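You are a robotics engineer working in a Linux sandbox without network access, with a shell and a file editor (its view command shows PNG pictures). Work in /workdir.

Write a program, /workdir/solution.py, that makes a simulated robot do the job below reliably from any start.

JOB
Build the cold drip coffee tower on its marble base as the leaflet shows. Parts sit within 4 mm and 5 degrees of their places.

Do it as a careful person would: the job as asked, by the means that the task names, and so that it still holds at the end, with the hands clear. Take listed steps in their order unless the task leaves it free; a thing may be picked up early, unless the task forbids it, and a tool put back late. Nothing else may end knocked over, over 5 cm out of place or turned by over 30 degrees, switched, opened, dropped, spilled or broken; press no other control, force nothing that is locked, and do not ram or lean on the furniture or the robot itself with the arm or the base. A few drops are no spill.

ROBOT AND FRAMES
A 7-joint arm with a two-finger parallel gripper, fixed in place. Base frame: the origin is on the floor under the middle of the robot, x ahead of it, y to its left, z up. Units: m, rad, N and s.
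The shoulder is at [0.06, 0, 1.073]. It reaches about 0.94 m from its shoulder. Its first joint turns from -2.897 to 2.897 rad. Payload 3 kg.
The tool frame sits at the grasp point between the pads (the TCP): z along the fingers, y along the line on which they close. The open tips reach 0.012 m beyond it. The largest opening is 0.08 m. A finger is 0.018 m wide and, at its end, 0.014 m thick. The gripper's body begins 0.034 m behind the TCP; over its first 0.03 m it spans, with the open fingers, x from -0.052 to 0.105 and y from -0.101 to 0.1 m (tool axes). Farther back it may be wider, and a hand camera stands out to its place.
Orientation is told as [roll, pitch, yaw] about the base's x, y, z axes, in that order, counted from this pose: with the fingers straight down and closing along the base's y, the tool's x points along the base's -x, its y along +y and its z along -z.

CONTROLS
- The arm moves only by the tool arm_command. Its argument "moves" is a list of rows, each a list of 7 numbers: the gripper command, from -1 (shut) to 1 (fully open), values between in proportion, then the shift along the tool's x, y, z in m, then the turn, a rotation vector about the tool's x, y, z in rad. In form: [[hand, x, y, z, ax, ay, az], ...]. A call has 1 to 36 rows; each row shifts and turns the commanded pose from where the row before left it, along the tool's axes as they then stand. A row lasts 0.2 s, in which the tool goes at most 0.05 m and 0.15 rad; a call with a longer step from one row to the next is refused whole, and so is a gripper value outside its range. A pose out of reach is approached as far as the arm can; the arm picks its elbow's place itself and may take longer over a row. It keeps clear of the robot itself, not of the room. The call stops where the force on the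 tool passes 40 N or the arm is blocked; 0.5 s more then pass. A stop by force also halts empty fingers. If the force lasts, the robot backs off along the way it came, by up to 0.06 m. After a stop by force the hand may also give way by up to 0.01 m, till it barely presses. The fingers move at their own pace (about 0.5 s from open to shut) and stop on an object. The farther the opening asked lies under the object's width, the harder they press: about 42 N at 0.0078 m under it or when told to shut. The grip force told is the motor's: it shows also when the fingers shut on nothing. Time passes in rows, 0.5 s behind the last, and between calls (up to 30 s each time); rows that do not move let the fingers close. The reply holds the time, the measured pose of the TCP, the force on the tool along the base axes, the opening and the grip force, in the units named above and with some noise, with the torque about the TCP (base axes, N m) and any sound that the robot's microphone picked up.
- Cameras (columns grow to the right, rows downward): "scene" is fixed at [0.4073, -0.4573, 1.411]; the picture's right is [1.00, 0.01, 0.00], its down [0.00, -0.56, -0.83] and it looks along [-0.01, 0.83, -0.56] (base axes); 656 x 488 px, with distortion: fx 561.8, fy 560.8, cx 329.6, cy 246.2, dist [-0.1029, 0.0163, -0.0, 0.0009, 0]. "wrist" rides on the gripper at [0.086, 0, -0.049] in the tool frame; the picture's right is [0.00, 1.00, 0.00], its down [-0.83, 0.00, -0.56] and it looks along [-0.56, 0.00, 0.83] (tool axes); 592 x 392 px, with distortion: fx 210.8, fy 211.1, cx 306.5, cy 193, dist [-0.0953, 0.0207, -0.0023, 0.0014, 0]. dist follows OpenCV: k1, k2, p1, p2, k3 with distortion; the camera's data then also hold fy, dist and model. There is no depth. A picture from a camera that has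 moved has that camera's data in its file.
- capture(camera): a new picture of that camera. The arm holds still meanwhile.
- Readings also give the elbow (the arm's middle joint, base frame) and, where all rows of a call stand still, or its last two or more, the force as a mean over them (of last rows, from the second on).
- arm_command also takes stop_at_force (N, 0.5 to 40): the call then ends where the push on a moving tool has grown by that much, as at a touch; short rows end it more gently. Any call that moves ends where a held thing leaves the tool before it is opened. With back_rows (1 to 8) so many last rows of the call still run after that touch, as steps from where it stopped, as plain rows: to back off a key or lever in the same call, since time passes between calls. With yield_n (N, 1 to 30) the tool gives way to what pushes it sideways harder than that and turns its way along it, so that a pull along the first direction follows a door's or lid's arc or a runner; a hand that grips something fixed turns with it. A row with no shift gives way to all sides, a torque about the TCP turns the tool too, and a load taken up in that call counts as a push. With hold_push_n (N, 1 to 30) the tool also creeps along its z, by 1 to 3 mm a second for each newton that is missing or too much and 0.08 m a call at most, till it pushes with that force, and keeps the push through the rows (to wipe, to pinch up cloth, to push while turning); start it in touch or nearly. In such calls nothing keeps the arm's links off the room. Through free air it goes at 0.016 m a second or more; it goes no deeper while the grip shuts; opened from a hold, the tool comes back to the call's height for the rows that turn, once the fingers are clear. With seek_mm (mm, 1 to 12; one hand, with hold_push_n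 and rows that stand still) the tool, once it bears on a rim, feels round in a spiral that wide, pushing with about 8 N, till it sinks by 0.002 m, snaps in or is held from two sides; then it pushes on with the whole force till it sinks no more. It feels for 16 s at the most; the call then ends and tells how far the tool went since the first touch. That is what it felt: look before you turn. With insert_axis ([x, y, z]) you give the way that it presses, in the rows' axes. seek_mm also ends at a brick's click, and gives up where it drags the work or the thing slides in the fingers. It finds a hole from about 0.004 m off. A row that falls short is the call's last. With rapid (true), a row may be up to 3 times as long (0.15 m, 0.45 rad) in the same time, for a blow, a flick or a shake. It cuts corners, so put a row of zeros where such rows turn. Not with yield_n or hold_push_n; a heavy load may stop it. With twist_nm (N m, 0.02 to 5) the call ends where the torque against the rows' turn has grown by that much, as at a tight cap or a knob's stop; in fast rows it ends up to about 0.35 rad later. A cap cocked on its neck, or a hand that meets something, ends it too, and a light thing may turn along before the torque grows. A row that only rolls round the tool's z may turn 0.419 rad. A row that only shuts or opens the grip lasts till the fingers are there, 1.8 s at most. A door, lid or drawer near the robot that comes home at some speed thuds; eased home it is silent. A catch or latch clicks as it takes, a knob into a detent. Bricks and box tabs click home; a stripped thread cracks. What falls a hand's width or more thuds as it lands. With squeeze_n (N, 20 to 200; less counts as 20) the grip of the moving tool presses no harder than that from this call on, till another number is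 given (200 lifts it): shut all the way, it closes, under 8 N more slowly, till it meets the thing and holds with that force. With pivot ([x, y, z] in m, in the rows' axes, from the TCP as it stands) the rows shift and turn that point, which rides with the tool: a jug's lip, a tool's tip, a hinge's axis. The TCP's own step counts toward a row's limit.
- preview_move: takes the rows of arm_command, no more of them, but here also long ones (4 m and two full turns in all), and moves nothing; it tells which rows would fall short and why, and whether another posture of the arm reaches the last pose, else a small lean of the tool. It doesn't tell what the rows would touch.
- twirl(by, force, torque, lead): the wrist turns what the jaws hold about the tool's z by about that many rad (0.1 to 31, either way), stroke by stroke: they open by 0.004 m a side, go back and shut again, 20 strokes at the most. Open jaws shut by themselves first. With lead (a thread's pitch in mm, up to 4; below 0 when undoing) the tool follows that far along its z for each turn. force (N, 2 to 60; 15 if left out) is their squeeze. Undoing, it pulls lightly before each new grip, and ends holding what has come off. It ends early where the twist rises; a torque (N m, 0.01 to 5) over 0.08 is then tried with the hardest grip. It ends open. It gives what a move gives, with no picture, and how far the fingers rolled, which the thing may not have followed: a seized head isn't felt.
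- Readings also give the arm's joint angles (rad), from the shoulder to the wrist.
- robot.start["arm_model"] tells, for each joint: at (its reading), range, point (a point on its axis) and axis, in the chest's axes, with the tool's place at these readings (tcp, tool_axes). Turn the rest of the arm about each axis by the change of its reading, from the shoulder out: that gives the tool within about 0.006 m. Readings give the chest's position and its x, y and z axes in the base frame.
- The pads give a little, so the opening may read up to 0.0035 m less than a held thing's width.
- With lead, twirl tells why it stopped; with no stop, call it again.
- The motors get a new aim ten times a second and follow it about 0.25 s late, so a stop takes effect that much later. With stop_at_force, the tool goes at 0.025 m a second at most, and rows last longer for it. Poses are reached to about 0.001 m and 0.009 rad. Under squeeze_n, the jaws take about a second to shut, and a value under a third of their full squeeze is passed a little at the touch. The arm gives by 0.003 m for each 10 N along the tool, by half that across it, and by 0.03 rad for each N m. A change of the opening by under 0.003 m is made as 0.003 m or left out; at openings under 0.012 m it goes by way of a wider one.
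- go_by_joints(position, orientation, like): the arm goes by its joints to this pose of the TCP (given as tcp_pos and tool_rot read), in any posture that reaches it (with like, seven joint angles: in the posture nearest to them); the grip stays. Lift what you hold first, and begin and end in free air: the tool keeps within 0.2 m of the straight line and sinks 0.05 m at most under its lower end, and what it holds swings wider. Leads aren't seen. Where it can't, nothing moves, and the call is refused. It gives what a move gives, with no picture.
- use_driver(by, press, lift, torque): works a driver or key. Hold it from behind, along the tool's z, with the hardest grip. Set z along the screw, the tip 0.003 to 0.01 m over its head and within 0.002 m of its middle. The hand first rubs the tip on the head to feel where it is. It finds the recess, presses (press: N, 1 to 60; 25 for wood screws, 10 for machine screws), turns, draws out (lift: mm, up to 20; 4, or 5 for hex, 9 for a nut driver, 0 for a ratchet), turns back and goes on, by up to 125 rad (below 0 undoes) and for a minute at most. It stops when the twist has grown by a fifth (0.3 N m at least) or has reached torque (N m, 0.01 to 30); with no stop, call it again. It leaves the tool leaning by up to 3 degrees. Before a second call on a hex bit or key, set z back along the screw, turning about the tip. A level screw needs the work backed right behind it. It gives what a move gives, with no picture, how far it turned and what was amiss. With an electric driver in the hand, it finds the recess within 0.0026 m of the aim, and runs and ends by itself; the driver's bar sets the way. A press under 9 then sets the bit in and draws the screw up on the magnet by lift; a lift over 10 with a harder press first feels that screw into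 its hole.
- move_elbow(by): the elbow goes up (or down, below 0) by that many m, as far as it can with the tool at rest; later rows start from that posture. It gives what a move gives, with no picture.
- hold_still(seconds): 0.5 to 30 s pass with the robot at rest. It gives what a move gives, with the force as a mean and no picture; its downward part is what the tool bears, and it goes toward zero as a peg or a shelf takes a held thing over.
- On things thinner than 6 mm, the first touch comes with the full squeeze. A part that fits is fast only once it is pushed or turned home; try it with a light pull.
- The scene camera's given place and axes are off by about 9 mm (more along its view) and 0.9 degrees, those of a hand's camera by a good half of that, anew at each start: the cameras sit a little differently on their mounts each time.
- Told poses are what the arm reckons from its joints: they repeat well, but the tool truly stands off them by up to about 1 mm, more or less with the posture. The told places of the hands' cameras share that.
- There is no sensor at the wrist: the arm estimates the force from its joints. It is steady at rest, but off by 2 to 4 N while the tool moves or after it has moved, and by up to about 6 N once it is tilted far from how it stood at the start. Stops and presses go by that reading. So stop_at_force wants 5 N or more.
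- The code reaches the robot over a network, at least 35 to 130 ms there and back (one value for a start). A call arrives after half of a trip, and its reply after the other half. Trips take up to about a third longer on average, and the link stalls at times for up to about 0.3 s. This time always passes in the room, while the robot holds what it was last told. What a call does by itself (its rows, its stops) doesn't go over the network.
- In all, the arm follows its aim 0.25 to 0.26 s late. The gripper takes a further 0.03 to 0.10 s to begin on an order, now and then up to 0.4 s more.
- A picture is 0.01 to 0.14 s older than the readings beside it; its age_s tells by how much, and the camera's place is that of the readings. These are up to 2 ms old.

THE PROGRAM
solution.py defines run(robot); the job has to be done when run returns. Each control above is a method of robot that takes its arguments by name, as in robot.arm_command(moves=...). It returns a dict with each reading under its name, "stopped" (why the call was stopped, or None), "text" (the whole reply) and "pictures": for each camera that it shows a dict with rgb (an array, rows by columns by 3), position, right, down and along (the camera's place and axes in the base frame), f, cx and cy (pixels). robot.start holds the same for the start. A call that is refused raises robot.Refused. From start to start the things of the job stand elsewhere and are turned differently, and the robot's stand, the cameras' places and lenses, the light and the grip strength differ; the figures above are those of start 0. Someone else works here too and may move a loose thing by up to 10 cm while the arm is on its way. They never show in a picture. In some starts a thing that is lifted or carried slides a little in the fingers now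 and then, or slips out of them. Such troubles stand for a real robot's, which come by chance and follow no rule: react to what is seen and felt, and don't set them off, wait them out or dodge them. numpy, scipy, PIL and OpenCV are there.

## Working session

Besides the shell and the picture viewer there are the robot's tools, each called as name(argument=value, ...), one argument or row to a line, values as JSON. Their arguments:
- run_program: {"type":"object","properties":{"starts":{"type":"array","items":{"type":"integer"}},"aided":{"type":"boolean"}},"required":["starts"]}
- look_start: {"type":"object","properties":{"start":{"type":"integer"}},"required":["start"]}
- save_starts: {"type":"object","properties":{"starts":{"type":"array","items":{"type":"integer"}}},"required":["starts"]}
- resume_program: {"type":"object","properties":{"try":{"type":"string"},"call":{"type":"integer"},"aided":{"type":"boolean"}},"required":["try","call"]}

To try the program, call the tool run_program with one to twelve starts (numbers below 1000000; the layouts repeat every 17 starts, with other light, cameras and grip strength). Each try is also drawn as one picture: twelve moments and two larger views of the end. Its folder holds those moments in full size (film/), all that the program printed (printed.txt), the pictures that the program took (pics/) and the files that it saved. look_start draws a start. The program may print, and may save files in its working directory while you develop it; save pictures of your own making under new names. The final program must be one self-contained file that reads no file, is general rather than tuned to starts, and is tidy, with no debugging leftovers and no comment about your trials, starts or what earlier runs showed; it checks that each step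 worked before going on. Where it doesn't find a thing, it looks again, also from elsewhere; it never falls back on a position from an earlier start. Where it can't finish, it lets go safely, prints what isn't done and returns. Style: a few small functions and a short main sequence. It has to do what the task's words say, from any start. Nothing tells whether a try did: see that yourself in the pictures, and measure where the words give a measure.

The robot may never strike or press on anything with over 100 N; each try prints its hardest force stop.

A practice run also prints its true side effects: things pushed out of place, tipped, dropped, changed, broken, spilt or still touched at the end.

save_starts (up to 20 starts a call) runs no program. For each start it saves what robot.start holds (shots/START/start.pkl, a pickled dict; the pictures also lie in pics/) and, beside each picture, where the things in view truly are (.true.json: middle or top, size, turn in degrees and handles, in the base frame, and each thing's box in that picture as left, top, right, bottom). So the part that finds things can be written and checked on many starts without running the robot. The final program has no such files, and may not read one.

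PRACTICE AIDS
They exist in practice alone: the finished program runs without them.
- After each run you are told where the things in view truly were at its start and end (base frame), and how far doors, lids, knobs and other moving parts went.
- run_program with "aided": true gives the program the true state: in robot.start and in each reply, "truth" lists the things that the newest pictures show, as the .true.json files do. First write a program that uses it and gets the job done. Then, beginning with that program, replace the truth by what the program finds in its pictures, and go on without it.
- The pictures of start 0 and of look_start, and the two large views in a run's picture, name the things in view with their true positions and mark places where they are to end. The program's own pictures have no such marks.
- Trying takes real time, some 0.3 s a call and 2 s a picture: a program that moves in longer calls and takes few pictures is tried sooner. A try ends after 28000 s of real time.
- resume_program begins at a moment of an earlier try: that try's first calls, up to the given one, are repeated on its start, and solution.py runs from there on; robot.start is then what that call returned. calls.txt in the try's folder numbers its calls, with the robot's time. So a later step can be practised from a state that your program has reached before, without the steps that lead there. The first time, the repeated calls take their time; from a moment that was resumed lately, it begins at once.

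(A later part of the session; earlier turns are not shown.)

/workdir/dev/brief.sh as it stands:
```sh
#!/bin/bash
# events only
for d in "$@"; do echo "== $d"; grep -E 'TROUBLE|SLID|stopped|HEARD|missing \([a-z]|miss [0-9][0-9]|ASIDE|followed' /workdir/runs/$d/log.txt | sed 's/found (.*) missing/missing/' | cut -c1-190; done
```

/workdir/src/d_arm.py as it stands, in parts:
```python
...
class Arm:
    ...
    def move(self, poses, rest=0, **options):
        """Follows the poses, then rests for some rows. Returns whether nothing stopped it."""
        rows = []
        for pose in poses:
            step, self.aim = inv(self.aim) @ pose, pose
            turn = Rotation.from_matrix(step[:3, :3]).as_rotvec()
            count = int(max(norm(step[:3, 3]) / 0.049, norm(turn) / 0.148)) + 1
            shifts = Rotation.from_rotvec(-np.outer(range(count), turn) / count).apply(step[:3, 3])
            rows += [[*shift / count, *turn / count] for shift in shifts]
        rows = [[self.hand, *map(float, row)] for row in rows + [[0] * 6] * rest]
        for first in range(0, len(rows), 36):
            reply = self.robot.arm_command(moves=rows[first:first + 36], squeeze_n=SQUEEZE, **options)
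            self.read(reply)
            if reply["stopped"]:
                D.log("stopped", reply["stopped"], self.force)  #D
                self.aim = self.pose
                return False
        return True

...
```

```bash
cd /workdir; dev/brief.sh 018_start56 018_start51 018_start58 018_start61; tail -40 runs/018_start56/log.txt | cut -c1-200; grep -v '    \.' runs/018_start51/log.txt | sed -n '1,60p' | cut -c1-200
```

```text
== 018_start56
30 STEP 0 finial ASIDE 4.1 [0.44 0.60]
31 stopped stopped in row 12: the force on the tool passed its limit at 41 N (the readings are from after the stop); the commanded pose is now the measured one [-1.60 -0.20 4.20]
31 miss 98 0.00427 [0.74 0.27 0.89 0.44 0.60 0.00] [0.74 0.27 0.99 0.44 0.60 -0.00]
31 TROUBLE the arm did not get where it was sent
40 STEP 0 finial ASIDE 4.1 [0.44 0.60]
41 stopped stopped in row 18: the force on the tool passed its limit at 61 N (the readings are from after the stop); the commanded pose is now the measured one [-0.30 0.00 1.50]
41 miss 97.6 0.0115 [0.74 0.27 0.89 0.44 0.60 0.00] [0.75 0.27 0.99 0.45 0.59 -0.01]
41 TROUBLE the arm did not get where it was sent
50 STEP 0 finial ASIDE 4.1 [0.44 0.60]
51 stopped stopped in row 19: the force on the tool passed its limit at 64 N (the readings are from after the stop); the commanded pose is now the measured one [-4.50 0.20 4.60]
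51 miss 94 0.068 [0.74 0.27 0.89 0.44 0.60 0.00] [0.75 0.26 0.98 0.49 0.60 -0.08]
51 TROUBLE the arm did not get where it was sent
60 STEP 0 finial ASIDE 4.1 [0.44 0.60]
61 stopped stopped in row 19: the force on the tool passed its limit at 63 N (the readings are from after the stop); the commanded pose is now the measured one [-0.20 2.60 5.10]
61 miss 94.4 0.0692 [0.74 0.27 0.89 0.44 0.60 0.00] [0.75 0.26 0.98 0.49 0.61 -0.08]
61 TROUBLE the arm did not get where it was sent
71 STEP 0 finial ASIDE 4.1 [0.44 0.60]
72 stopped stopped in row 18: the force on the tool passed its limit at 53 N (the readings are from after the stop); the commanded pose is now the measured one [0.40 -0.70 2.10]
72 miss 97.1 0.0128 [0.74 0.27 0.89 0.44 0.60 0.00] [0.74 0.27 0.98 0.45 0.59 -0.01]
72 TROUBLE the arm did not get where it was sent
== 018_start51
30 STEP 0 finial ASIDE 11.7 [0.93 -0.00]
81 stopped stopped in row 1: the force on the tool changed by as much as was asked; the commanded pose now lies on the row's line, as far along as the tool got [-0.50 -0.20 3.20]
87 stopped stopped in row 1: the force on the tool changed by as much as was asked; the commanded pose now lies on the row's line, as far along as the tool got [-1.30 1.90 1.20]
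91 stopped stopped in row 2: the force on the tool changed by as much as was asked; the commanded pose now lies on the row's line, as far along as the tool got [0.30 -0.90 0.20]
92 stopped stopped in row 2: the force on the tool changed by as much as was asked; the commanded pose now lies on the row's line, as far along as the tool got [-1.50 1.00 -0.10]
93 stopped stopped in row 2: the force on the tool changed by as much as was asked; the commanded pose now lies on the row's line, as far along as the tool got [-1.40 1.80 -1.00]
94 stopped stopped in row 2: the force on the tool changed by as much as was asked; the commanded pose now lies on the row's line, as far along as the tool got [-2.20 2.00 -0.70]
95 stopped stopped in row 2: the force on the tool changed by as much as was asked; the commanded pose now lies on the row's line, as far along as the tool got [-2.30 0.90 -1.30]
96 stopped stopped in row 2: the force on the tool changed by as much as was asked; the commanded pose now lies on the row's line, as far along as the tool got [-1.30 0.30 -1.30]
97 stopped stopped in row 1: the force on the tool changed by as much as was asked; the commanded pose now lies on the row's line, as far along as the tool got [-1.00 0.20 -0.70]
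100  SLID <-0.4 -0.4 12.2 T1>
101 stopped stopped in row 2: the force on the tool changed by as much as was asked; the commanded pose now lies on the row's line, as far along as the tool got [0.20 -0.50 1.70]
102 stopped stopped in row 2: the force on the tool changed by as much as was asked; the commanded pose now lies on the row's line, as far along as the tool got [-0.80 0.90 -0.80]
103 stopped stopped in row 2: the force on the tool changed by as much as was asked; the commanded pose now lies on the row's line, as far along as the tool got [-0.40 0.50 -0.10]
104 stopped stopped in row 2: the force on the tool changed by as much as was asked; the commanded pose now lies on the row's line, as far along as the tool got [-0.50 1.30 -0.40]
105 stopped stopped in row 1: the force on the tool changed by as much as was asked; the commanded pose now lies on the row's line, as far along as the tool got [-1.30 2.10 0.40]
109 stopped stopped in row 2: the force on the tool changed by as much as was asked; the commanded pose now lies on the row's line, as far along as the tool got [0.60 -1.40 1.70]
110 stopped stopped in row 2: the force on the tool changed by as much as was asked; the commanded pose now lies on the row's line, as far along as the tool got [1.50 -0.20 0.20]
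111 stopped stopped in row 2: the force on the tool changed by as much as was asked; the commanded pose now lies on the row's line, as far along as the tool got [1.10 -0.90 0.20]
112 stopped stopped in row 2: the force on the tool changed by as much as was asked; the commanded pose now lies on the row's line, as far along as the tool got [2.30 0.60 0.00]
113 stopped stopped in row 2: the force on the tool changed by as much as was asked; the commanded pose now lies on the row's line, as far along as the tool got [2.60 0.30 0.10]
114 stopped stopped in row 2: the force on the tool changed by as much as was asked; the commanded pose now lies on the row's line, as far along as the tool got [1.50 1.50 -0.20]
115 stopped stopped in row 1: the force on the tool changed by as much as was asked; the commanded pose now lies on the row's line, as far along as the tool got [0.70 2.00 -0.10]
126 stopped stopped in row 1: the force on the tool changed by as much as was asked; the commanded pose now lies on the row's line, as far along as the tool got [-1.20 -0.90 2.70]
129  SLID <-0.6 0.1 12.3 T1>
130 stopped stopped in row 2: the force on the tool changed by as much as was asked; the commanded pose now lies on the row's line, as far along as the tool got [0.10 0.60 0.70]
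131 stopped stopped in row 2: the force on the tool changed by as much as was asked; the commanded pose now lies on the row's line, as far along as the tool got [-0.40 0.40 1.60]
132 stopped stopped in row 2: the force on the tool changed by as much as was asked; the commanded pose now lies on the row's line, as far along as the tool got [0.00 -0.80 1.20]
133 stopped stopped in row 2: the force on the tool changed by as much as was asked; the commanded pose now lies on the row's line, as far along as the tool got [0.50 0.20 0.80]
134 stopped stopped in row 2: the force on the tool changed by as much as was asked; the commanded pose now lies on the row's line, as far along as the tool got [0.90 1.00 0.90]
135 stopped stopped in row 1: the force on the tool changed by as much as was asked; the commanded pose now lies on the row's line, as far along as the tool got [0.40 -0.60 1.20]
136 stopped stopped in row 1: the force on the tool changed by as much as was asked; the commanded pose now lies on the row's line, as far along as the tool got [-0.20 0.40 1.30]
139  SLID <0.2 -0.1 11.8 T1>
140 stopped stopped in row 2: the force on the tool changed by as much as was asked; the commanded pose now lies on the row's line, as far along as the tool got [-0.40 -0.30 0.80]
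141 stopped stopped in row 2: the force on the tool changed by as much as was asked; the commanded pose now lies on the row's line, as far along as the tool got [1.20 0.20 -0.50]
142 stopped stopped in row 2: the force on the tool changed by as much as was asked; the commanded pose now lies on the row's line, as far along as the tool got [2.50 0.40 1.50]
143 stopped stopped in row 2: the force on the tool changed by as much as was asked; the commanded pose now lies on the row's line, as far along as the tool got [0.90 1.20 0.30]
144 stopped stopped in row 2: the force on the tool changed by as much as was asked; the commanded pose now lies on the row's line, as far along as the tool got [-0.50 0.80 0.40]
145 stopped stopped in row 2: the force on the tool changed by as much as was asked; the commanded pose now lies on the row's line, as far along as the tool got [-0.60 1.40 1.00]
146 stopped stopped in row 1: the force on the tool changed by as much as was asked; the commanded pose now lies on the row's line, as far along as the tool got [1.50 0.80 0.50]
150 stopped stopped in row 2: the force on the tool changed by as much as was asked; the commanded pose now lies on the row's line, as far along as the tool got [0.80 0.70 2.60]
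151 stopped stopped in row 2: the force on the tool changed by as much as was asked; the commanded pose now lies on the row's line, as far along as the tool got [-1.10 2.30 -0.30]
152 stopped stopped in row 2: the force on the tool changed by as much as was asked; the commanded pose now lies on the row's line, as far along as the tool got [-1.10 3.50 -0.70]
153 stopped stopped in row 2: the force on the tool changed by as much as was asked; the commanded pose now lies on the row's line, as far along as the tool got [-1.70 2.70 -0.20]
154 stopped stopped in row 2: the force on the tool changed by as much as was asked; the commanded pose now lies on the row's line, as far along as the tool got [-0.30 2.30 -0.10]
155 stopped stopped in row 2: the force on the tool changed by as much as was asked; the commanded pose now lies on the row's line, as far along as the tool got [-0.70 1.70 0.70]
156 stopped stopped in row 1: the force on the tool changed by as much as was asked; the commanded pose now lies on the row's line, as far along as the tool got [-0.30 2.20 0.90]
160 stopped stopped in row 2: the force on the tool changed by as much as was asked; the commanded pose now lies on the row's line, as far along as the tool got [0.50 -0.80 -0.10]
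161 stopped stopped in row 2: the force on the tool changed by as much as was asked; the commanded pose now lies on the row's line, as far along as the tool got [2.10 0.60 1.50]
162 stopped stopped in row 2: the force on the tool changed by as much as was asked; the commanded pose now lies on the row's line, as far along as the tool got [0.10 0.70 -0.90]
163 stopped stopped in row 2: the force on the tool changed by as much as was asked; the commanded pose now lies on the row's line, as far along as the tool got [1.30 1.10 -0.80]
164 stopped stopped in row 2: the force on the tool changed by as much as was asked; the commanded pose now lies on the row's line, as far along as the tool got [2.00 0.90 0.20]
165 stopped stopped in row 1: the force on the tool changed by as much as was asked; the commanded pose now lies on the row's line, as far along as the tool got [1.50 0.90 -0.20]
166 stopped stopped in row 1: the force on the tool changed by as much as was asked; the commanded pose now lies on the row's line, as far along as the tool got [0.20 1.30 2.30]
171 stopped stopped in row 2: the force on the tool changed by as much as was asked; the commanded pose now lies on the row's line, as far along as the tool got [-1.00 1.40 0.30]
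172 stopped stopped in row 2: the force on the tool changed by as much as was asked; the commanded pose now lies on the row's line, as far along as the tool got [-0.90 -0.30 1.00]
173 stopped stopped in row 2: the force on the tool changed by as much as was asked; the commanded pose now lies on the row's line, as far along as the tool got [-0.60 -1.90 4.00]
174 stopped stopped in row 2: the force on the tool changed by as much as was asked; the commanded pose now lies on the row's line, as far along as the tool got [0.40 -1.80 1.90]
175 stopped stopped in row 1: the force on the tool changed by as much as was asked; the commanded pose now lies on the row's line, as far along as the tool got [0.60 -2.30 3.30]
176 stopped stopped in row 1: the force on the tool changed by as much as was asked; the commanded pose now lies on the row's line, as far along as the tool got [-0.30 -3.20 2.60]
177 stopped stopped in row 1: the force on the tool changed by as much as was asked; the commanded pose now lies on the row's line, as far along as the tool got [-1.40 -1.50 4.50]
182 stopped stopped in row 2: the force on the tool changed by as much as was asked; the commanded pose now lies on the row's line, as far along as the tool got [0.60 -1.50 1.60]
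183 stopped stopped in row 2: the force on the tool changed by as much as was asked; the commanded pose now lies on the row's line, as far along as the tool got [-0.30 -0.70 0.70]
184 stopped stopped in row 2: the force on the tool changed by as much as was asked; the commanded pose now lies on the row's line, as far along as the tool got [0.30 -2.60 2.30]
185 stopped stopped in row 2: the force on the tool changed by as much as was asked; the commanded pose now lies on the row's line, as far along as the tool got [-0.20 0.60 -0.90]
186 stopped stopped in row 2: the force on the tool changed by as much as was asked; the commanded pose now lies on the row's line, as far along as the tool got [-0.90 -0.70 0.30]
187 stopped stopped in row 1: the force on the tool changed by as much as was asked; the commanded pose now lies on the row's line, as far along as the tool got [-0.70 0.50 -0.70]
188 TROUBLE the carafe does not go in
191  SLID <-0.7 -0.0 12.4 T1>
194 stopped stopped in row 2: the force on the tool changed by as much as was asked; the commanded pose now lies on the row's line, as far along as the tool got [0.10 0.30 -0.30]
195 stopped stopped in row 2: the force on the tool changed by as much as was asked; the commanded pose now lies on the row's line, as far along as the tool got [0.60 0.40 0.50]
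196 stopped stopped in row 2: the force on the tool changed by as much as was asked; the commanded pose now lies on the row's line, as far along as the tool got [-0.70 0.80 1.00]
197 stopped stopped in row 2: the force on the tool changed by as much as was asked; the commanded pose now lies on the row's line, as far along as the tool got [-1.10 0.90 0.70]
198 stopped stopped in row 1: the force on the tool changed by as much as was asked; the commanded pose now lies on the row's line, as far along as the tool got [-1.40 0.70 1.60]
199 stopped stopped in row 1: the force on the tool changed by as much as was asked; the commanded pose now lies on the row's line, as far along as the tool got [-0.10 1.30 0.90]
200 stopped stopped in row 1: the force on the tool changed by as much as was asked; the commanded pose now lies on the row's line, as far along as the tool got [0.40 0.90 -1.00]
216 TROUBLE the carafe is not where it was
430 stopped stopped in row 1: the force on the tool changed by as much as was asked; the commanded pose now lies on the row's line, as far along as the tool got [-2.10 0.70 -0.60]
437 stopped stopped in row 1: the force on the tool changed by as much as was asked; the commanded pose now lies on the row's line, as far along as the tool got [-0.20 0.00 -0.40]
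458  SLID <-1.1 -0.3 0.1 T1>
498 TROUBLE the post does not go in
500 miss 279 0.9 [0.78 0.56 0.94 -0.70 0.56 -0.02] [0.55 0.73 1.03 0.01 0.58 -0.00]
500 TROUBLE the arm did not get where it was sent
502 miss 277 0.892 [0.78 0.56 0.94 -0.70 0.56 -0.02] [0.55 0.72 1.03 0.01 0.58 -0.00]
502 TROUBLE the arm did not get where it was sent
504 miss 274 0.882 [0.78 0.56 0.94 -0.70 0.56 -0.02] [0.55 0.72 1.03 0.00 0.59 0.00]
504 TROUBLE the arm did not get where it was sent
506 miss 272 0.874 [0.78 0.56 0.94 -0.70 0.56 -0.02] [0.55 0.72 1.03 -0.00 0.58 0.00]
506 TROUBLE the arm did not get where it was sent
== 018_start58
30 STEP 0 finial ASIDE 17.5 [-0.08 -0.00]
48  SLID <1.6 0.1 -0.4>
511  SLID <0.2 0.3 0.4>
626  SLID <0.1 0.4 0.6>
== 018_start61
30 STEP 0 finial ASIDE 19.2 [0.06 -0.00]
48  SLID <1.1 0.9 0.3 T1>
80 stopped stopped in row 1: the force on the tool changed by as much as was asked; the commanded pose now lies on the row's line, as far along as the tool got [-2.50 -0.90 -0.50]
163 stopped stopped in row 1: the force on the tool changed by as much as was asked; the commanded pose now lies on the row's line, as far along as the tool got [-3.10 0.30 -2.70]
238 stopped stopped in row 1: the force on the tool changed by as much as was asked; the commanded pose now lies on the row's line, as far along as the tool got [-1.10 -1.20 -1.50]
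318 stopped stopped in row 1: the force on the tool changed by as much as was asked; the commanded pose now lies on the row's line, as far along as the tool got [-1.30 -1.30 -1.50]
361 stopped stopped in row 1: the force on the tool changed by as much as was asked; the commanded pose now lies on the row's line, as far along as the tool got [-4.10 -0.50 -1.20]
40  spot [0.51 0.03] 4.61
40  spot [0.59 0.01] 4.61
40 STEP 0 finial ASIDE 4.1 [0.44 0.60]
41 stopped stopped in row 18: the force on the tool passed its limit at 61 N (the readings are from after the stop); the commanded pose is now the measured one [-0.30 0.00 1.50]
41 miss 97.6 0.0115 [0.74 0.27 0.89 0.44 0.60 0.00] [0.75 0.27 0.99 0.45 0.59 -0.01]
41 TROUBLE the arm did not get where it was sent
50 found () missing ()
50 rooms ((car 28) (pos 11) (pos 12) (she 34) (cup 22) (fil 22) (dis 15) (pos 12) (pos 21) (she 20) (fin 26) (fin -1000) (bow 19) (nee 19) (lid 30))
50  spot [0.52 0.46] 4.1
50  spot [0.59 0.44] 0.812
50  spot [0.69 0.37] 1.69
50  spot [0.51 0.03] 4.61
50  spot [0.59 0.01] 4.61
50 STEP 0 finial ASIDE 4.1 [0.44 0.60]
51 stopped stopped in row 19: the force on the tool passed its limit at 64 N (the readings are from after the stop); the commanded pose is now the measured one [-4.50 0.20 4.60]
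51 miss 94 0.068 [0.74 0.27 0.89 0.44 0.60 0.00] [0.75 0.26 0.98 0.49 0.60 -0.08]
51 TROUBLE the arm did not get where it was sent
60 found () missing ()
60 rooms ((car 28) (pos 11) (pos 12) (she 34) (cup 22) (fil 22) (dis 15) (pos 12) (pos 21) (she 20) (fin 26) (fin -1000) (bow 19) (nee 19) (lid 30))
60  spot [0.52 0.46] 4.1
60  spot [0.59 0.44] 0.812
60  spot [0.69 0.37] 1.69
60  spot [0.51 0.03] 4.61
60  spot [0.59 0.01] 4.61
60 STEP 0 finial ASIDE 4.1 [0.44 0.60]
61 stopped stopped in row 19: the force on the tool passed its limit at 63 N (the readings are from after the stop); the commanded pose is now the measured one [-0.20 2.60 5.10]
61 miss 94.4 0.0692 [0.74 0.27 0.89 0.44 0.60 0.00] [0.75 0.26 0.98 0.49 0.61 -0.08]
61 TROUBLE the arm did not get where it was sent
63 miss 0.721 0.0226 [0.75 0.26 1.02 -1.10 -0.10 -0.00] [0.75 0.26 1.02 -1.09 -0.12 0.01]
71 found () missing ()
71 rooms ((car 28) (pos 11) (pos 12) (she 34) (cup 22) (fil 22) (dis 15) (pos 12) (pos 21) (she 20) (fin 26) (fin -1000) (bow 19) (nee 19) (lid 30))
71  spot [0.52 0.46] 4.1
71  spot [0.59 0.44] 0.812
71  spot [0.69 0.37] 1.69
71  spot [0.51 0.03] 4.61
71  spot [0.59 0.01] 4.61
71 STEP 0 finial ASIDE 4.1 [0.44 0.60]
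72 stopped stopped in row 18: the force on the tool passed its limit at 53 N (the readings are from after the stop); the commanded pose is now the measured one [0.40 -0.70 2.10]
72 miss 97.1 0.0128 [0.74 0.27 0.89 0.44 0.60 0.00] [0.74 0.27 0.98 0.45 0.59 -0.01]
72 TROUBLE the arm did not get where it was sent
30 calibrated 0.651 <0.5 -0.3 -0.2 y-0.4> [83.5 1.59 -48.7]
30 found ((dish <0.0 0.2 -0.3>) (filter <-0.2 -0.5 1.3>) (needle <0.2 0.3 0.8>) (finial <0.4 -0.0 0.6>) (finial <0.7 -0.1 0.9>) (post <-0.1 0.1 -0.1>) (post <0.2 -0.6 -0.3>) (shelf <0.5 0.2 -0.4 y-0.0
30 card 0.761 [476.0 877.8 -45.1]
30 card 0.682 [869.6 473.4 135.0]
30 rooms ((car 28) (pos 14) (pos 12) (she 34) (cup 22) (fil 26) (dis 35) (pos 12) (pos 21) (she 20) (fin 15) (fin -1000) (bow 22) (nee 19) (lid 30))
30  spot [0.57 0.46] 11.7
30  spot [0.54 0.40] 11.7
30  spot [0.63 0.49] 0.684
30  spot [0.46 0.59] -1000
30  spot [0.41 0.61] -1000
30 STEP 0 finial ASIDE 11.7 [0.93 -0.00]
32  seen 0.503 <0.8 -0.7 0.9>
34  seen 0.531 <0.6 -0.4 1.0>
45  width 0.0211 [-0.40 1.60 -0.40]
46  placing 16.8 [-0.13 0.00 -0.00]
48  held 0.517 <-0.2 0.6 0.2 T1> d[0.21 0.68 0.39] tilt 0.1 | 0.569 d[-0.33 0.76 0.87] tilt 0.4
50  held 0.559 <0.1 0.4 0.0 T1> d[-0.15 0.00 0.18] tilt 0.1 | 0.581 d[-0.58 -0.01 0.56] tilt 0.1
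54  down -0.197 <0.5 0.6 -15.2 T1> [0.30 0.50 6.50]
57 STEP 1 carafe 28 [0.05 -0.00]
59  seen 0.518 <0.0 0.2 0.1>
61  seen 0.503 <-0.2 0.2 0.4>
69  width 0.0551 [0.60 0.00 -0.50]
70  placing 40 [0.09 0.00 0.00]
72  held 0.283 <-0.5 -0.6 13.0> d[-0.54 0.14 0.05] tilt 0.0 | 0.334 d[-0.88 0.16 0.39] tilt 0.2
72  tower 0.598 <0.5 -0.1 0.0 y-0.4>
74  held 0.338 <0.2 0.2 12.5> d[-0.20 -0.02 0.17] tilt 0.0 | 0.364 d[-0.35 -0.00 0.38] tilt 0.1
74  tower 0.525 <0.5 -0.1 -0.1 y-0.4>
74  under base <0.5 -0.1 -0.1 y-0.4> d[0.00 0.00 0.00] tilt 0.0
81 stopped stopped in row 1: the force on the tool changed by as much as was asked; the commanded pose now lies on the row's line, as far along as the tool got [-0.50 -0.20 3.20]
81  down 11.5 <-0.1 -0.1 9.4> [-0.50 -0.20 3.20]
84  held 0.287 <0.5 -0.1 12.2 T1> d[-0.11 0.01 -0.57] tilt 0.1 | 0.364 d[0.73 0.02 -1.05] tilt 0.4
84  tower 0.501 <0.4 -0.2 -0.1 y-0.3>
84  under base <0.4 -0.2 -0.1 y-0.4> d[0.01 0.00 0.00] tilt 0.0
87 stopped stopped in row 1: the force on the tool changed by as much as was asked; the commanded pose now lies on the row's line, as far along as the tool got [-1.30 1.90 1.20]
87  down 11.8 <1.4 0.7 8.7 T1> [-1.30 1.90 1.20]
90  held 0.357 <-0.1 -0.3 12.0> d[0.15 0.01 -0.24] tilt 0.0 | 0.383 d[0.34 0.03 -0.46] tilt 0.1
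90  tower 0.533 <0.4 -0.1 -0.1 y-0.4>
90  under base <0.4 -0.1 -0.1 y-0.4> d[0.01 0.00 0.00] tilt 0.0
91 stopped stopped in row 2: the force on the tool changed by as much as was asked; the commanded pose now lies on the row's line, as far along as the tool got [0.30 -0.90 0.20]
92 stopped stopped in row 2: the force on the tool changed by as much as was asked; the commanded pose now lies on the row's line, as far along as the tool got [-1.50 1.00 -0.10]
93 stopped stopped in row 2: the force on the tool changed by as much as was asked; the commanded pose now lies on the row's line, as far along as the tool got [-1.40 1.80 -1.00]
94 stopped stopped in row 2: the force on the tool changed by as much as was asked; the commanded pose now lies on the row's line, as far along as the tool got [-2.20 2.00 -0.70]
95 stopped stopped in row 2: the force on the tool changed by as much as was asked; the commanded pose now lies on the row's line, as far along as the tool got [-2.30 0.90 -1.30]
96 stopped stopped in row 2: the force on the tool changed by as much as was asked; the commanded pose now lies on the row's line, as far along as the tool got [-1.30 0.30 -1.30]
97 stopped stopped in row 1: the force on the tool changed by as much as was asked; the commanded pose now lies on the row's line, as far along as the tool got [-1.00 0.20 -0.70]
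97  down 13 <1.5 2.3 9.9> [-1.00 0.20 -0.70]
100  held 0.21 <-0.0 0.3 11.9 T1> d[0.23 0.03 0.14] tilt 0.1 | 0.355 d[2.05 -0.22 -0.22] tilt 1.5
100  SLID <-0.4 -0.4 12.2 T1>
100  tower 0.531 <0.5 -0.1 -0.1 y-0.3>
100  under base <0.5 -0.1 -0.1 y-0.4> d[0.01 0.00 0.00] tilt 0.0
101 stopped stopped in row 2: the force on the tool changed by as much as was asked; the commanded pose now lies on the row's line, as far along as the tool got [0.20 -0.50 1.70]
102 stopped stopped in row 2: the force on the tool changed by as much as was asked; the commanded pose now lies on the row's line, as far along as the tool got [-0.80 0.90 -0.80]
103 stopped stopped in row 2: the force on the tool changed by as much as was asked; the commanded pose now lies on the row's line, as far along as the tool got [-0.40 0.50 -0.10]
104 stopped stopped in row 2: the force on the tool changed by as much as was asked; the commanded pose now lies on the row's line, as far along as the tool got [-0.50 1.30 -0.40]
105 stopped stopped in row 1: the force on the tool changed by as much as was asked; the commanded pose now lies on the row's line, as far along as the tool got [-1.30 2.10 0.40]
105  down 12.4 <-0.2 0.2 10.3 T1> [-1.30 2.10 0.40]
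108  held 0.346 <-0.4 -0.4 12.7> d[0.20 -0.02 -0.00] tilt 0.2 | 0.374 d[0.45 0.06 0.07] tilt 0.5
108  tower 0.457 <0.3 -0.2 -0.0 y-0.4>
108  under base <0.3 -0.2 -0.0 y-0.4> d[0.00 -0.00 0.00] tilt 0.0
109 stopped stopped in row 2: the force on the tool changed by as much as was asked; the commanded pose now lies on the row's line, as far along as the tool got [0.60 -1.40 1.70]
```

View /workdir/runs/018_start56/film.png

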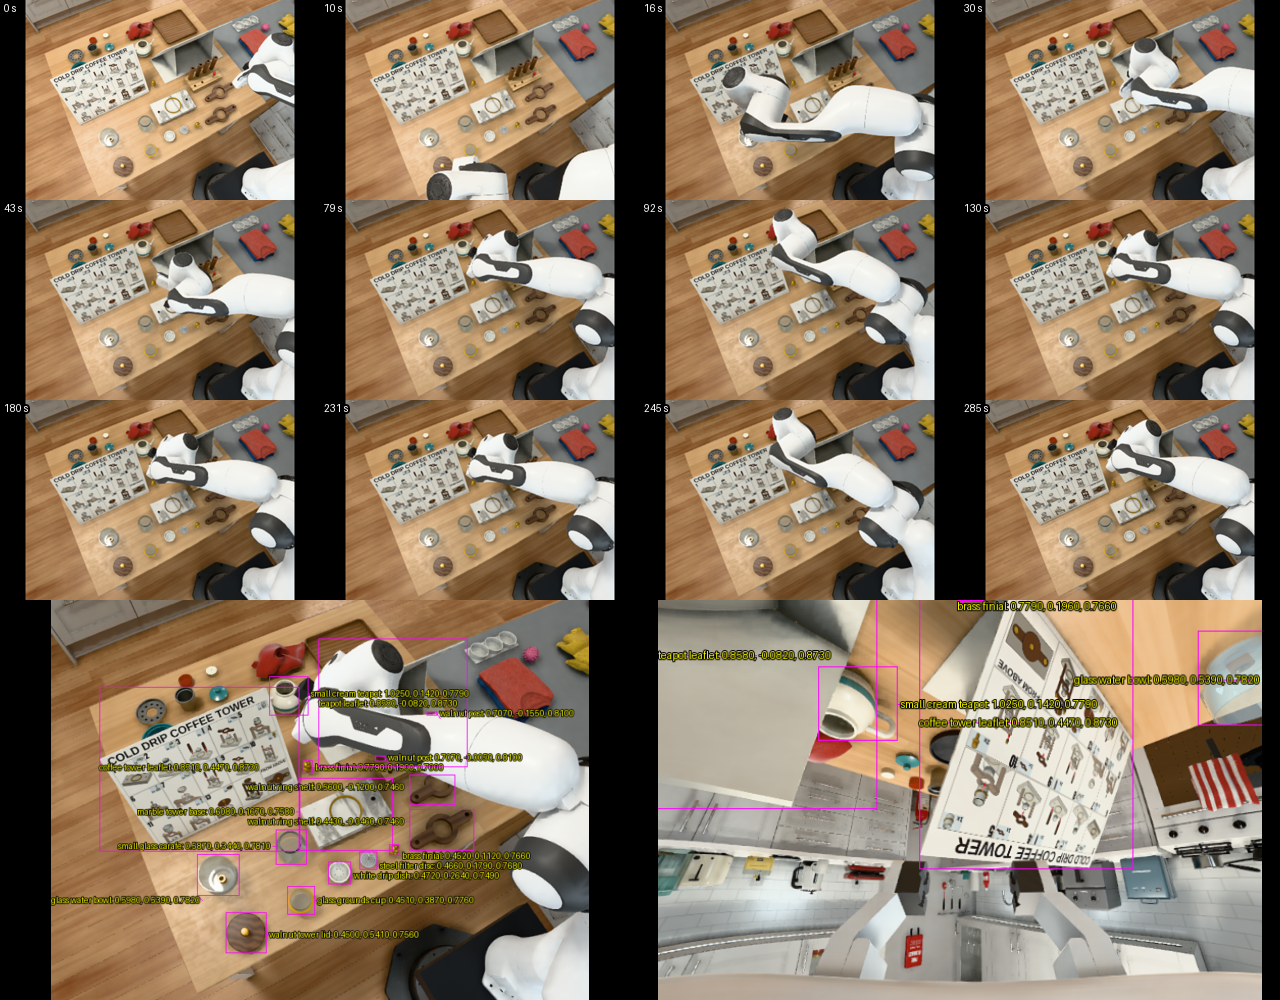

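```bash
cd /workdir; sed -i 's/D.log("stopped", reply\["stopped"\], self.force)/D.log("touch" if "as much as was asked" in reply["stopped"] else reply["stopped"][:90], self.force)/' src/d_arm.py; cat > dev/show.sh <<'E'
#!/bin/bash
# show.sh run from to : log without step lines
awk -v a=$2 -v b=$3 '$1>=a && $1<=b' /workdir/runs/$1/log.txt | grep -vE '^[0-9]+ +(\.|touch|under|tower 0|rooms|spot)|as much as was' | cut -c1-170
E
chmod +x dev/show.sh; dev/show.sh 018_start51 186 232; echo ...; dev/show.sh 018_start51 232 300 | head -30;  echo ...;  dev/show.sh 018_start51 300 500 | awk 'NR<26 || /SLID|down/' ; grep -n -i 'heard' runs/018_start51/log.txt | head; sed -n '498,501p' runs/018_start51/calls.txt | cut -c1-300
```

```text
187  down 12.8 <1.6 2.3 9.6> [-0.70 0.50 -0.70]
188 TROUBLE the carafe does not go in
189  placing 34.9 [0.04 0.07 0.01]
191  held 0.176 <-0.5 0.4 12.3 T1> d[0.28 -0.05 0.02] tilt 0.2 | 0.336 d[1.43 0.06 -0.13] tilt 1.1
191  SLID <-0.7 -0.0 12.4 T1>
193  held 0.314 <-0.3 0.5 12.4> d[-0.05 -0.01 0.02] tilt 0.0 | 0.226 d[3.06 0.25 5.32] tilt 5.6
200  down 11.9 <0.3 1.2 9.3> [0.40 0.90 -1.00]
212 found () missing ()
212 STEP 1 carafe 28 [0.05 -0.00]
214  seen 0.519 <-0.6 0.1 0.1>
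216  seen 0.0246 <51.5 25.1 0.0>
216 TROUBLE the carafe is not where it was
225 found ((carafe <-0.1 -0.2 0.0>)) missing ()
225 STEP 1 carafe 14 [0.03 -0.00]
227  seen 0.571 <-0.5 -0.4 0.4>
229  seen 0.508 <-0.6 -0.3 0.3>
...
239  width 0.0551 [0.20 -0.30 -0.10]
240  placing 40 [0.10 0.00 -0.00]
242  held 0.505 <0.4 0.2 0.1> d[0.12 0.24 0.13] tilt 0.0 | 0.513 d[-0.09 0.37 0.22] tilt 0.1
244  held 0.544 <-0.2 -0.0 -0.1> d[0.11 -0.07 -0.02] tilt 0.1 | 0.546 d[0.20 -0.12 -0.04] tilt 0.1
253  down 0.382 <0.4 -0.5 -14.9> [-1.50 -1.00 7.20]
258  placed 0.465 <-0.3 0.2 -0.1> d[0.17 -0.46 -0.00] tilt 0.0
258 STEP 2 post 14.1 [-0.78 0.60]
260  seen 0.596 <-0.5 -0.1 0.2>
262  seen 0.506 <-0.7 0.1 0.4>
274  width 0.0255 [-0.60 -0.90 -1.50]
275  placing 16 [-0.59 0.60 0.00]
277  held 0.709 <-0.8 0.3 0.1> d[-0.30 0.48 0.11] tilt 0.1 | 0.721 d[-0.43 0.52 0.24] tilt 0.3
279  held 0.75 <-0.9 -0.3 0.3> d[-0.01 0.00 0.01] tilt 0.0 | 0.754 d[-0.04 0.02 0.05] tilt 0.1
296  down 0.244 <-0.5 -2.0 -34.7> [-0.80 -1.90 5.60]
...
301  placed 0.639 <-0.3 0.7 -0.1> d[-0.17 0.02 0.00] tilt 0.0
301 STEP 3 post 11.7 [-0.74 0.60]
303  seen 0.55 <-1.0 0.4 0.2>
305  seen 0.52 <-1.6 0.7 0.5>
319  width 0.0252 [0.40 -0.50 -0.30]
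320  placing 23.5 [0.10 0.60 0.01]
322  held 0.683 <-0.9 -0.9 0.9> d[-1.24 0.59 0.26] tilt 0.3 | 0.662 d[-1.71 0.67 2.06] tilt 1.0
324  held 0.637 <-1.0 -1.1 0.8> d[-0.07 0.03 0.19] tilt 0.0 | 0.647 d[-0.08 0.02 0.54] tilt 0.0
338  down 9.75 <-2.0 -3.6 -24.6> [-1.20 3.30 -1.70]
340 miss 4.77 0.00699 [0.50 0.77 0.90 0.11 0.60 -0.00] [0.50 0.77 0.91 0.11 0.60 0.00]
342  held 0.648 <-0.2 -0.8 0.4 T1> d[-0.46 0.66 0.41] tilt 0.3 | 0.655 d[-0.61 0.71 0.83] tilt 0.4
354  down 9.92 <-0.4 -3.7 -24.3 T1> [-0.10 0.70 0.40]
357  held 0.639 <-0.0 -0.9 0.1 T1> d[-0.69 0.11 0.50] tilt 0.2 | 0.659 d[-1.00 0.08 1.05] tilt 0.7
372  down 9.57 <0.5 -1.6 -25.6 T1> [-1.20 0.80 -2.90]
374 miss 5.37 0.0114 [0.50 0.77 0.90 0.12 0.59 -0.01] [0.50 0.77 0.91 0.12 0.60 -0.00]
376  held 0.636 <-0.2 0.1 0.5 T1> d[0.16 0.09 0.14] tilt 0.0 | 0.639 d[0.07 0.10 0.34] tilt 0.3
387  down 9.81 <0.2 -1.0 -24.5 T1> [-2.00 1.90 -1.60]
390  held 0.635 <-0.7 -0.7 -0.0> d[-0.40 -0.02 0.27] tilt 0.1 | 0.66 d[-0.72 -0.04 0.68] tilt 0.8
403  down 9.4 <-1.5 -2.9 -25.9> [-2.70 1.40 -0.70]
405 miss 4.97 0.00686 [0.50 0.77 0.90 0.12 0.59 -0.01] [0.50 0.77 0.91 0.12 0.59 -0.00]
407  held 0.611 <-0.2 -1.1 1.2 T1> d[-0.25 -0.29 0.13] tilt 0.1 | 0.696 d[-0.86 -0.46 2.12] tilt 1.3
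419  down 7.63 <0.8 -3.4 -25.8 T1> [-1.40 2.50 -1.60]
422  held 0.651 <-1.0 -0.7 1.4 T1> d[0.71 0.80 -0.07] tilt 0.3 | 0.696 d[0.62 0.86 1.16] tilt 0.4
430  down 27.4 <-0.9 2.3 -5.9 T1> [-2.10 0.70 -0.60]
433  held 0.694 <-0.4 -0.0 1.5> d[0.22 -0.15 -0.03] tilt 0.0 | 0.695 d[0.03 -0.16 1.16] tilt 0.4
437  down 27.3 <-3.6 -0.1 -6.0> [-0.20 0.00 -0.40]
454  down 9.69 <-2.7 -2.6 -23.7 T1> [-0.90 0.10 -1.60]
458  SLID <-1.1 -0.3 0.1 T1>
471  down 5.69 <-1.0 -4.3 -28.8 T1> [-4.50 2.30 1.20]
479  down 26.5 <1.1 -1.2 -8.9 T1> [-1.70 -0.70 3.00]
497  down 11.9 <-0.8 0.0 -23.4> [-1.80 4.10 -0.30]
498 613.0 s arm_command
499 614.3 s arm_command
500 616.3 s arm_command
501 617.6 s arm_command
```

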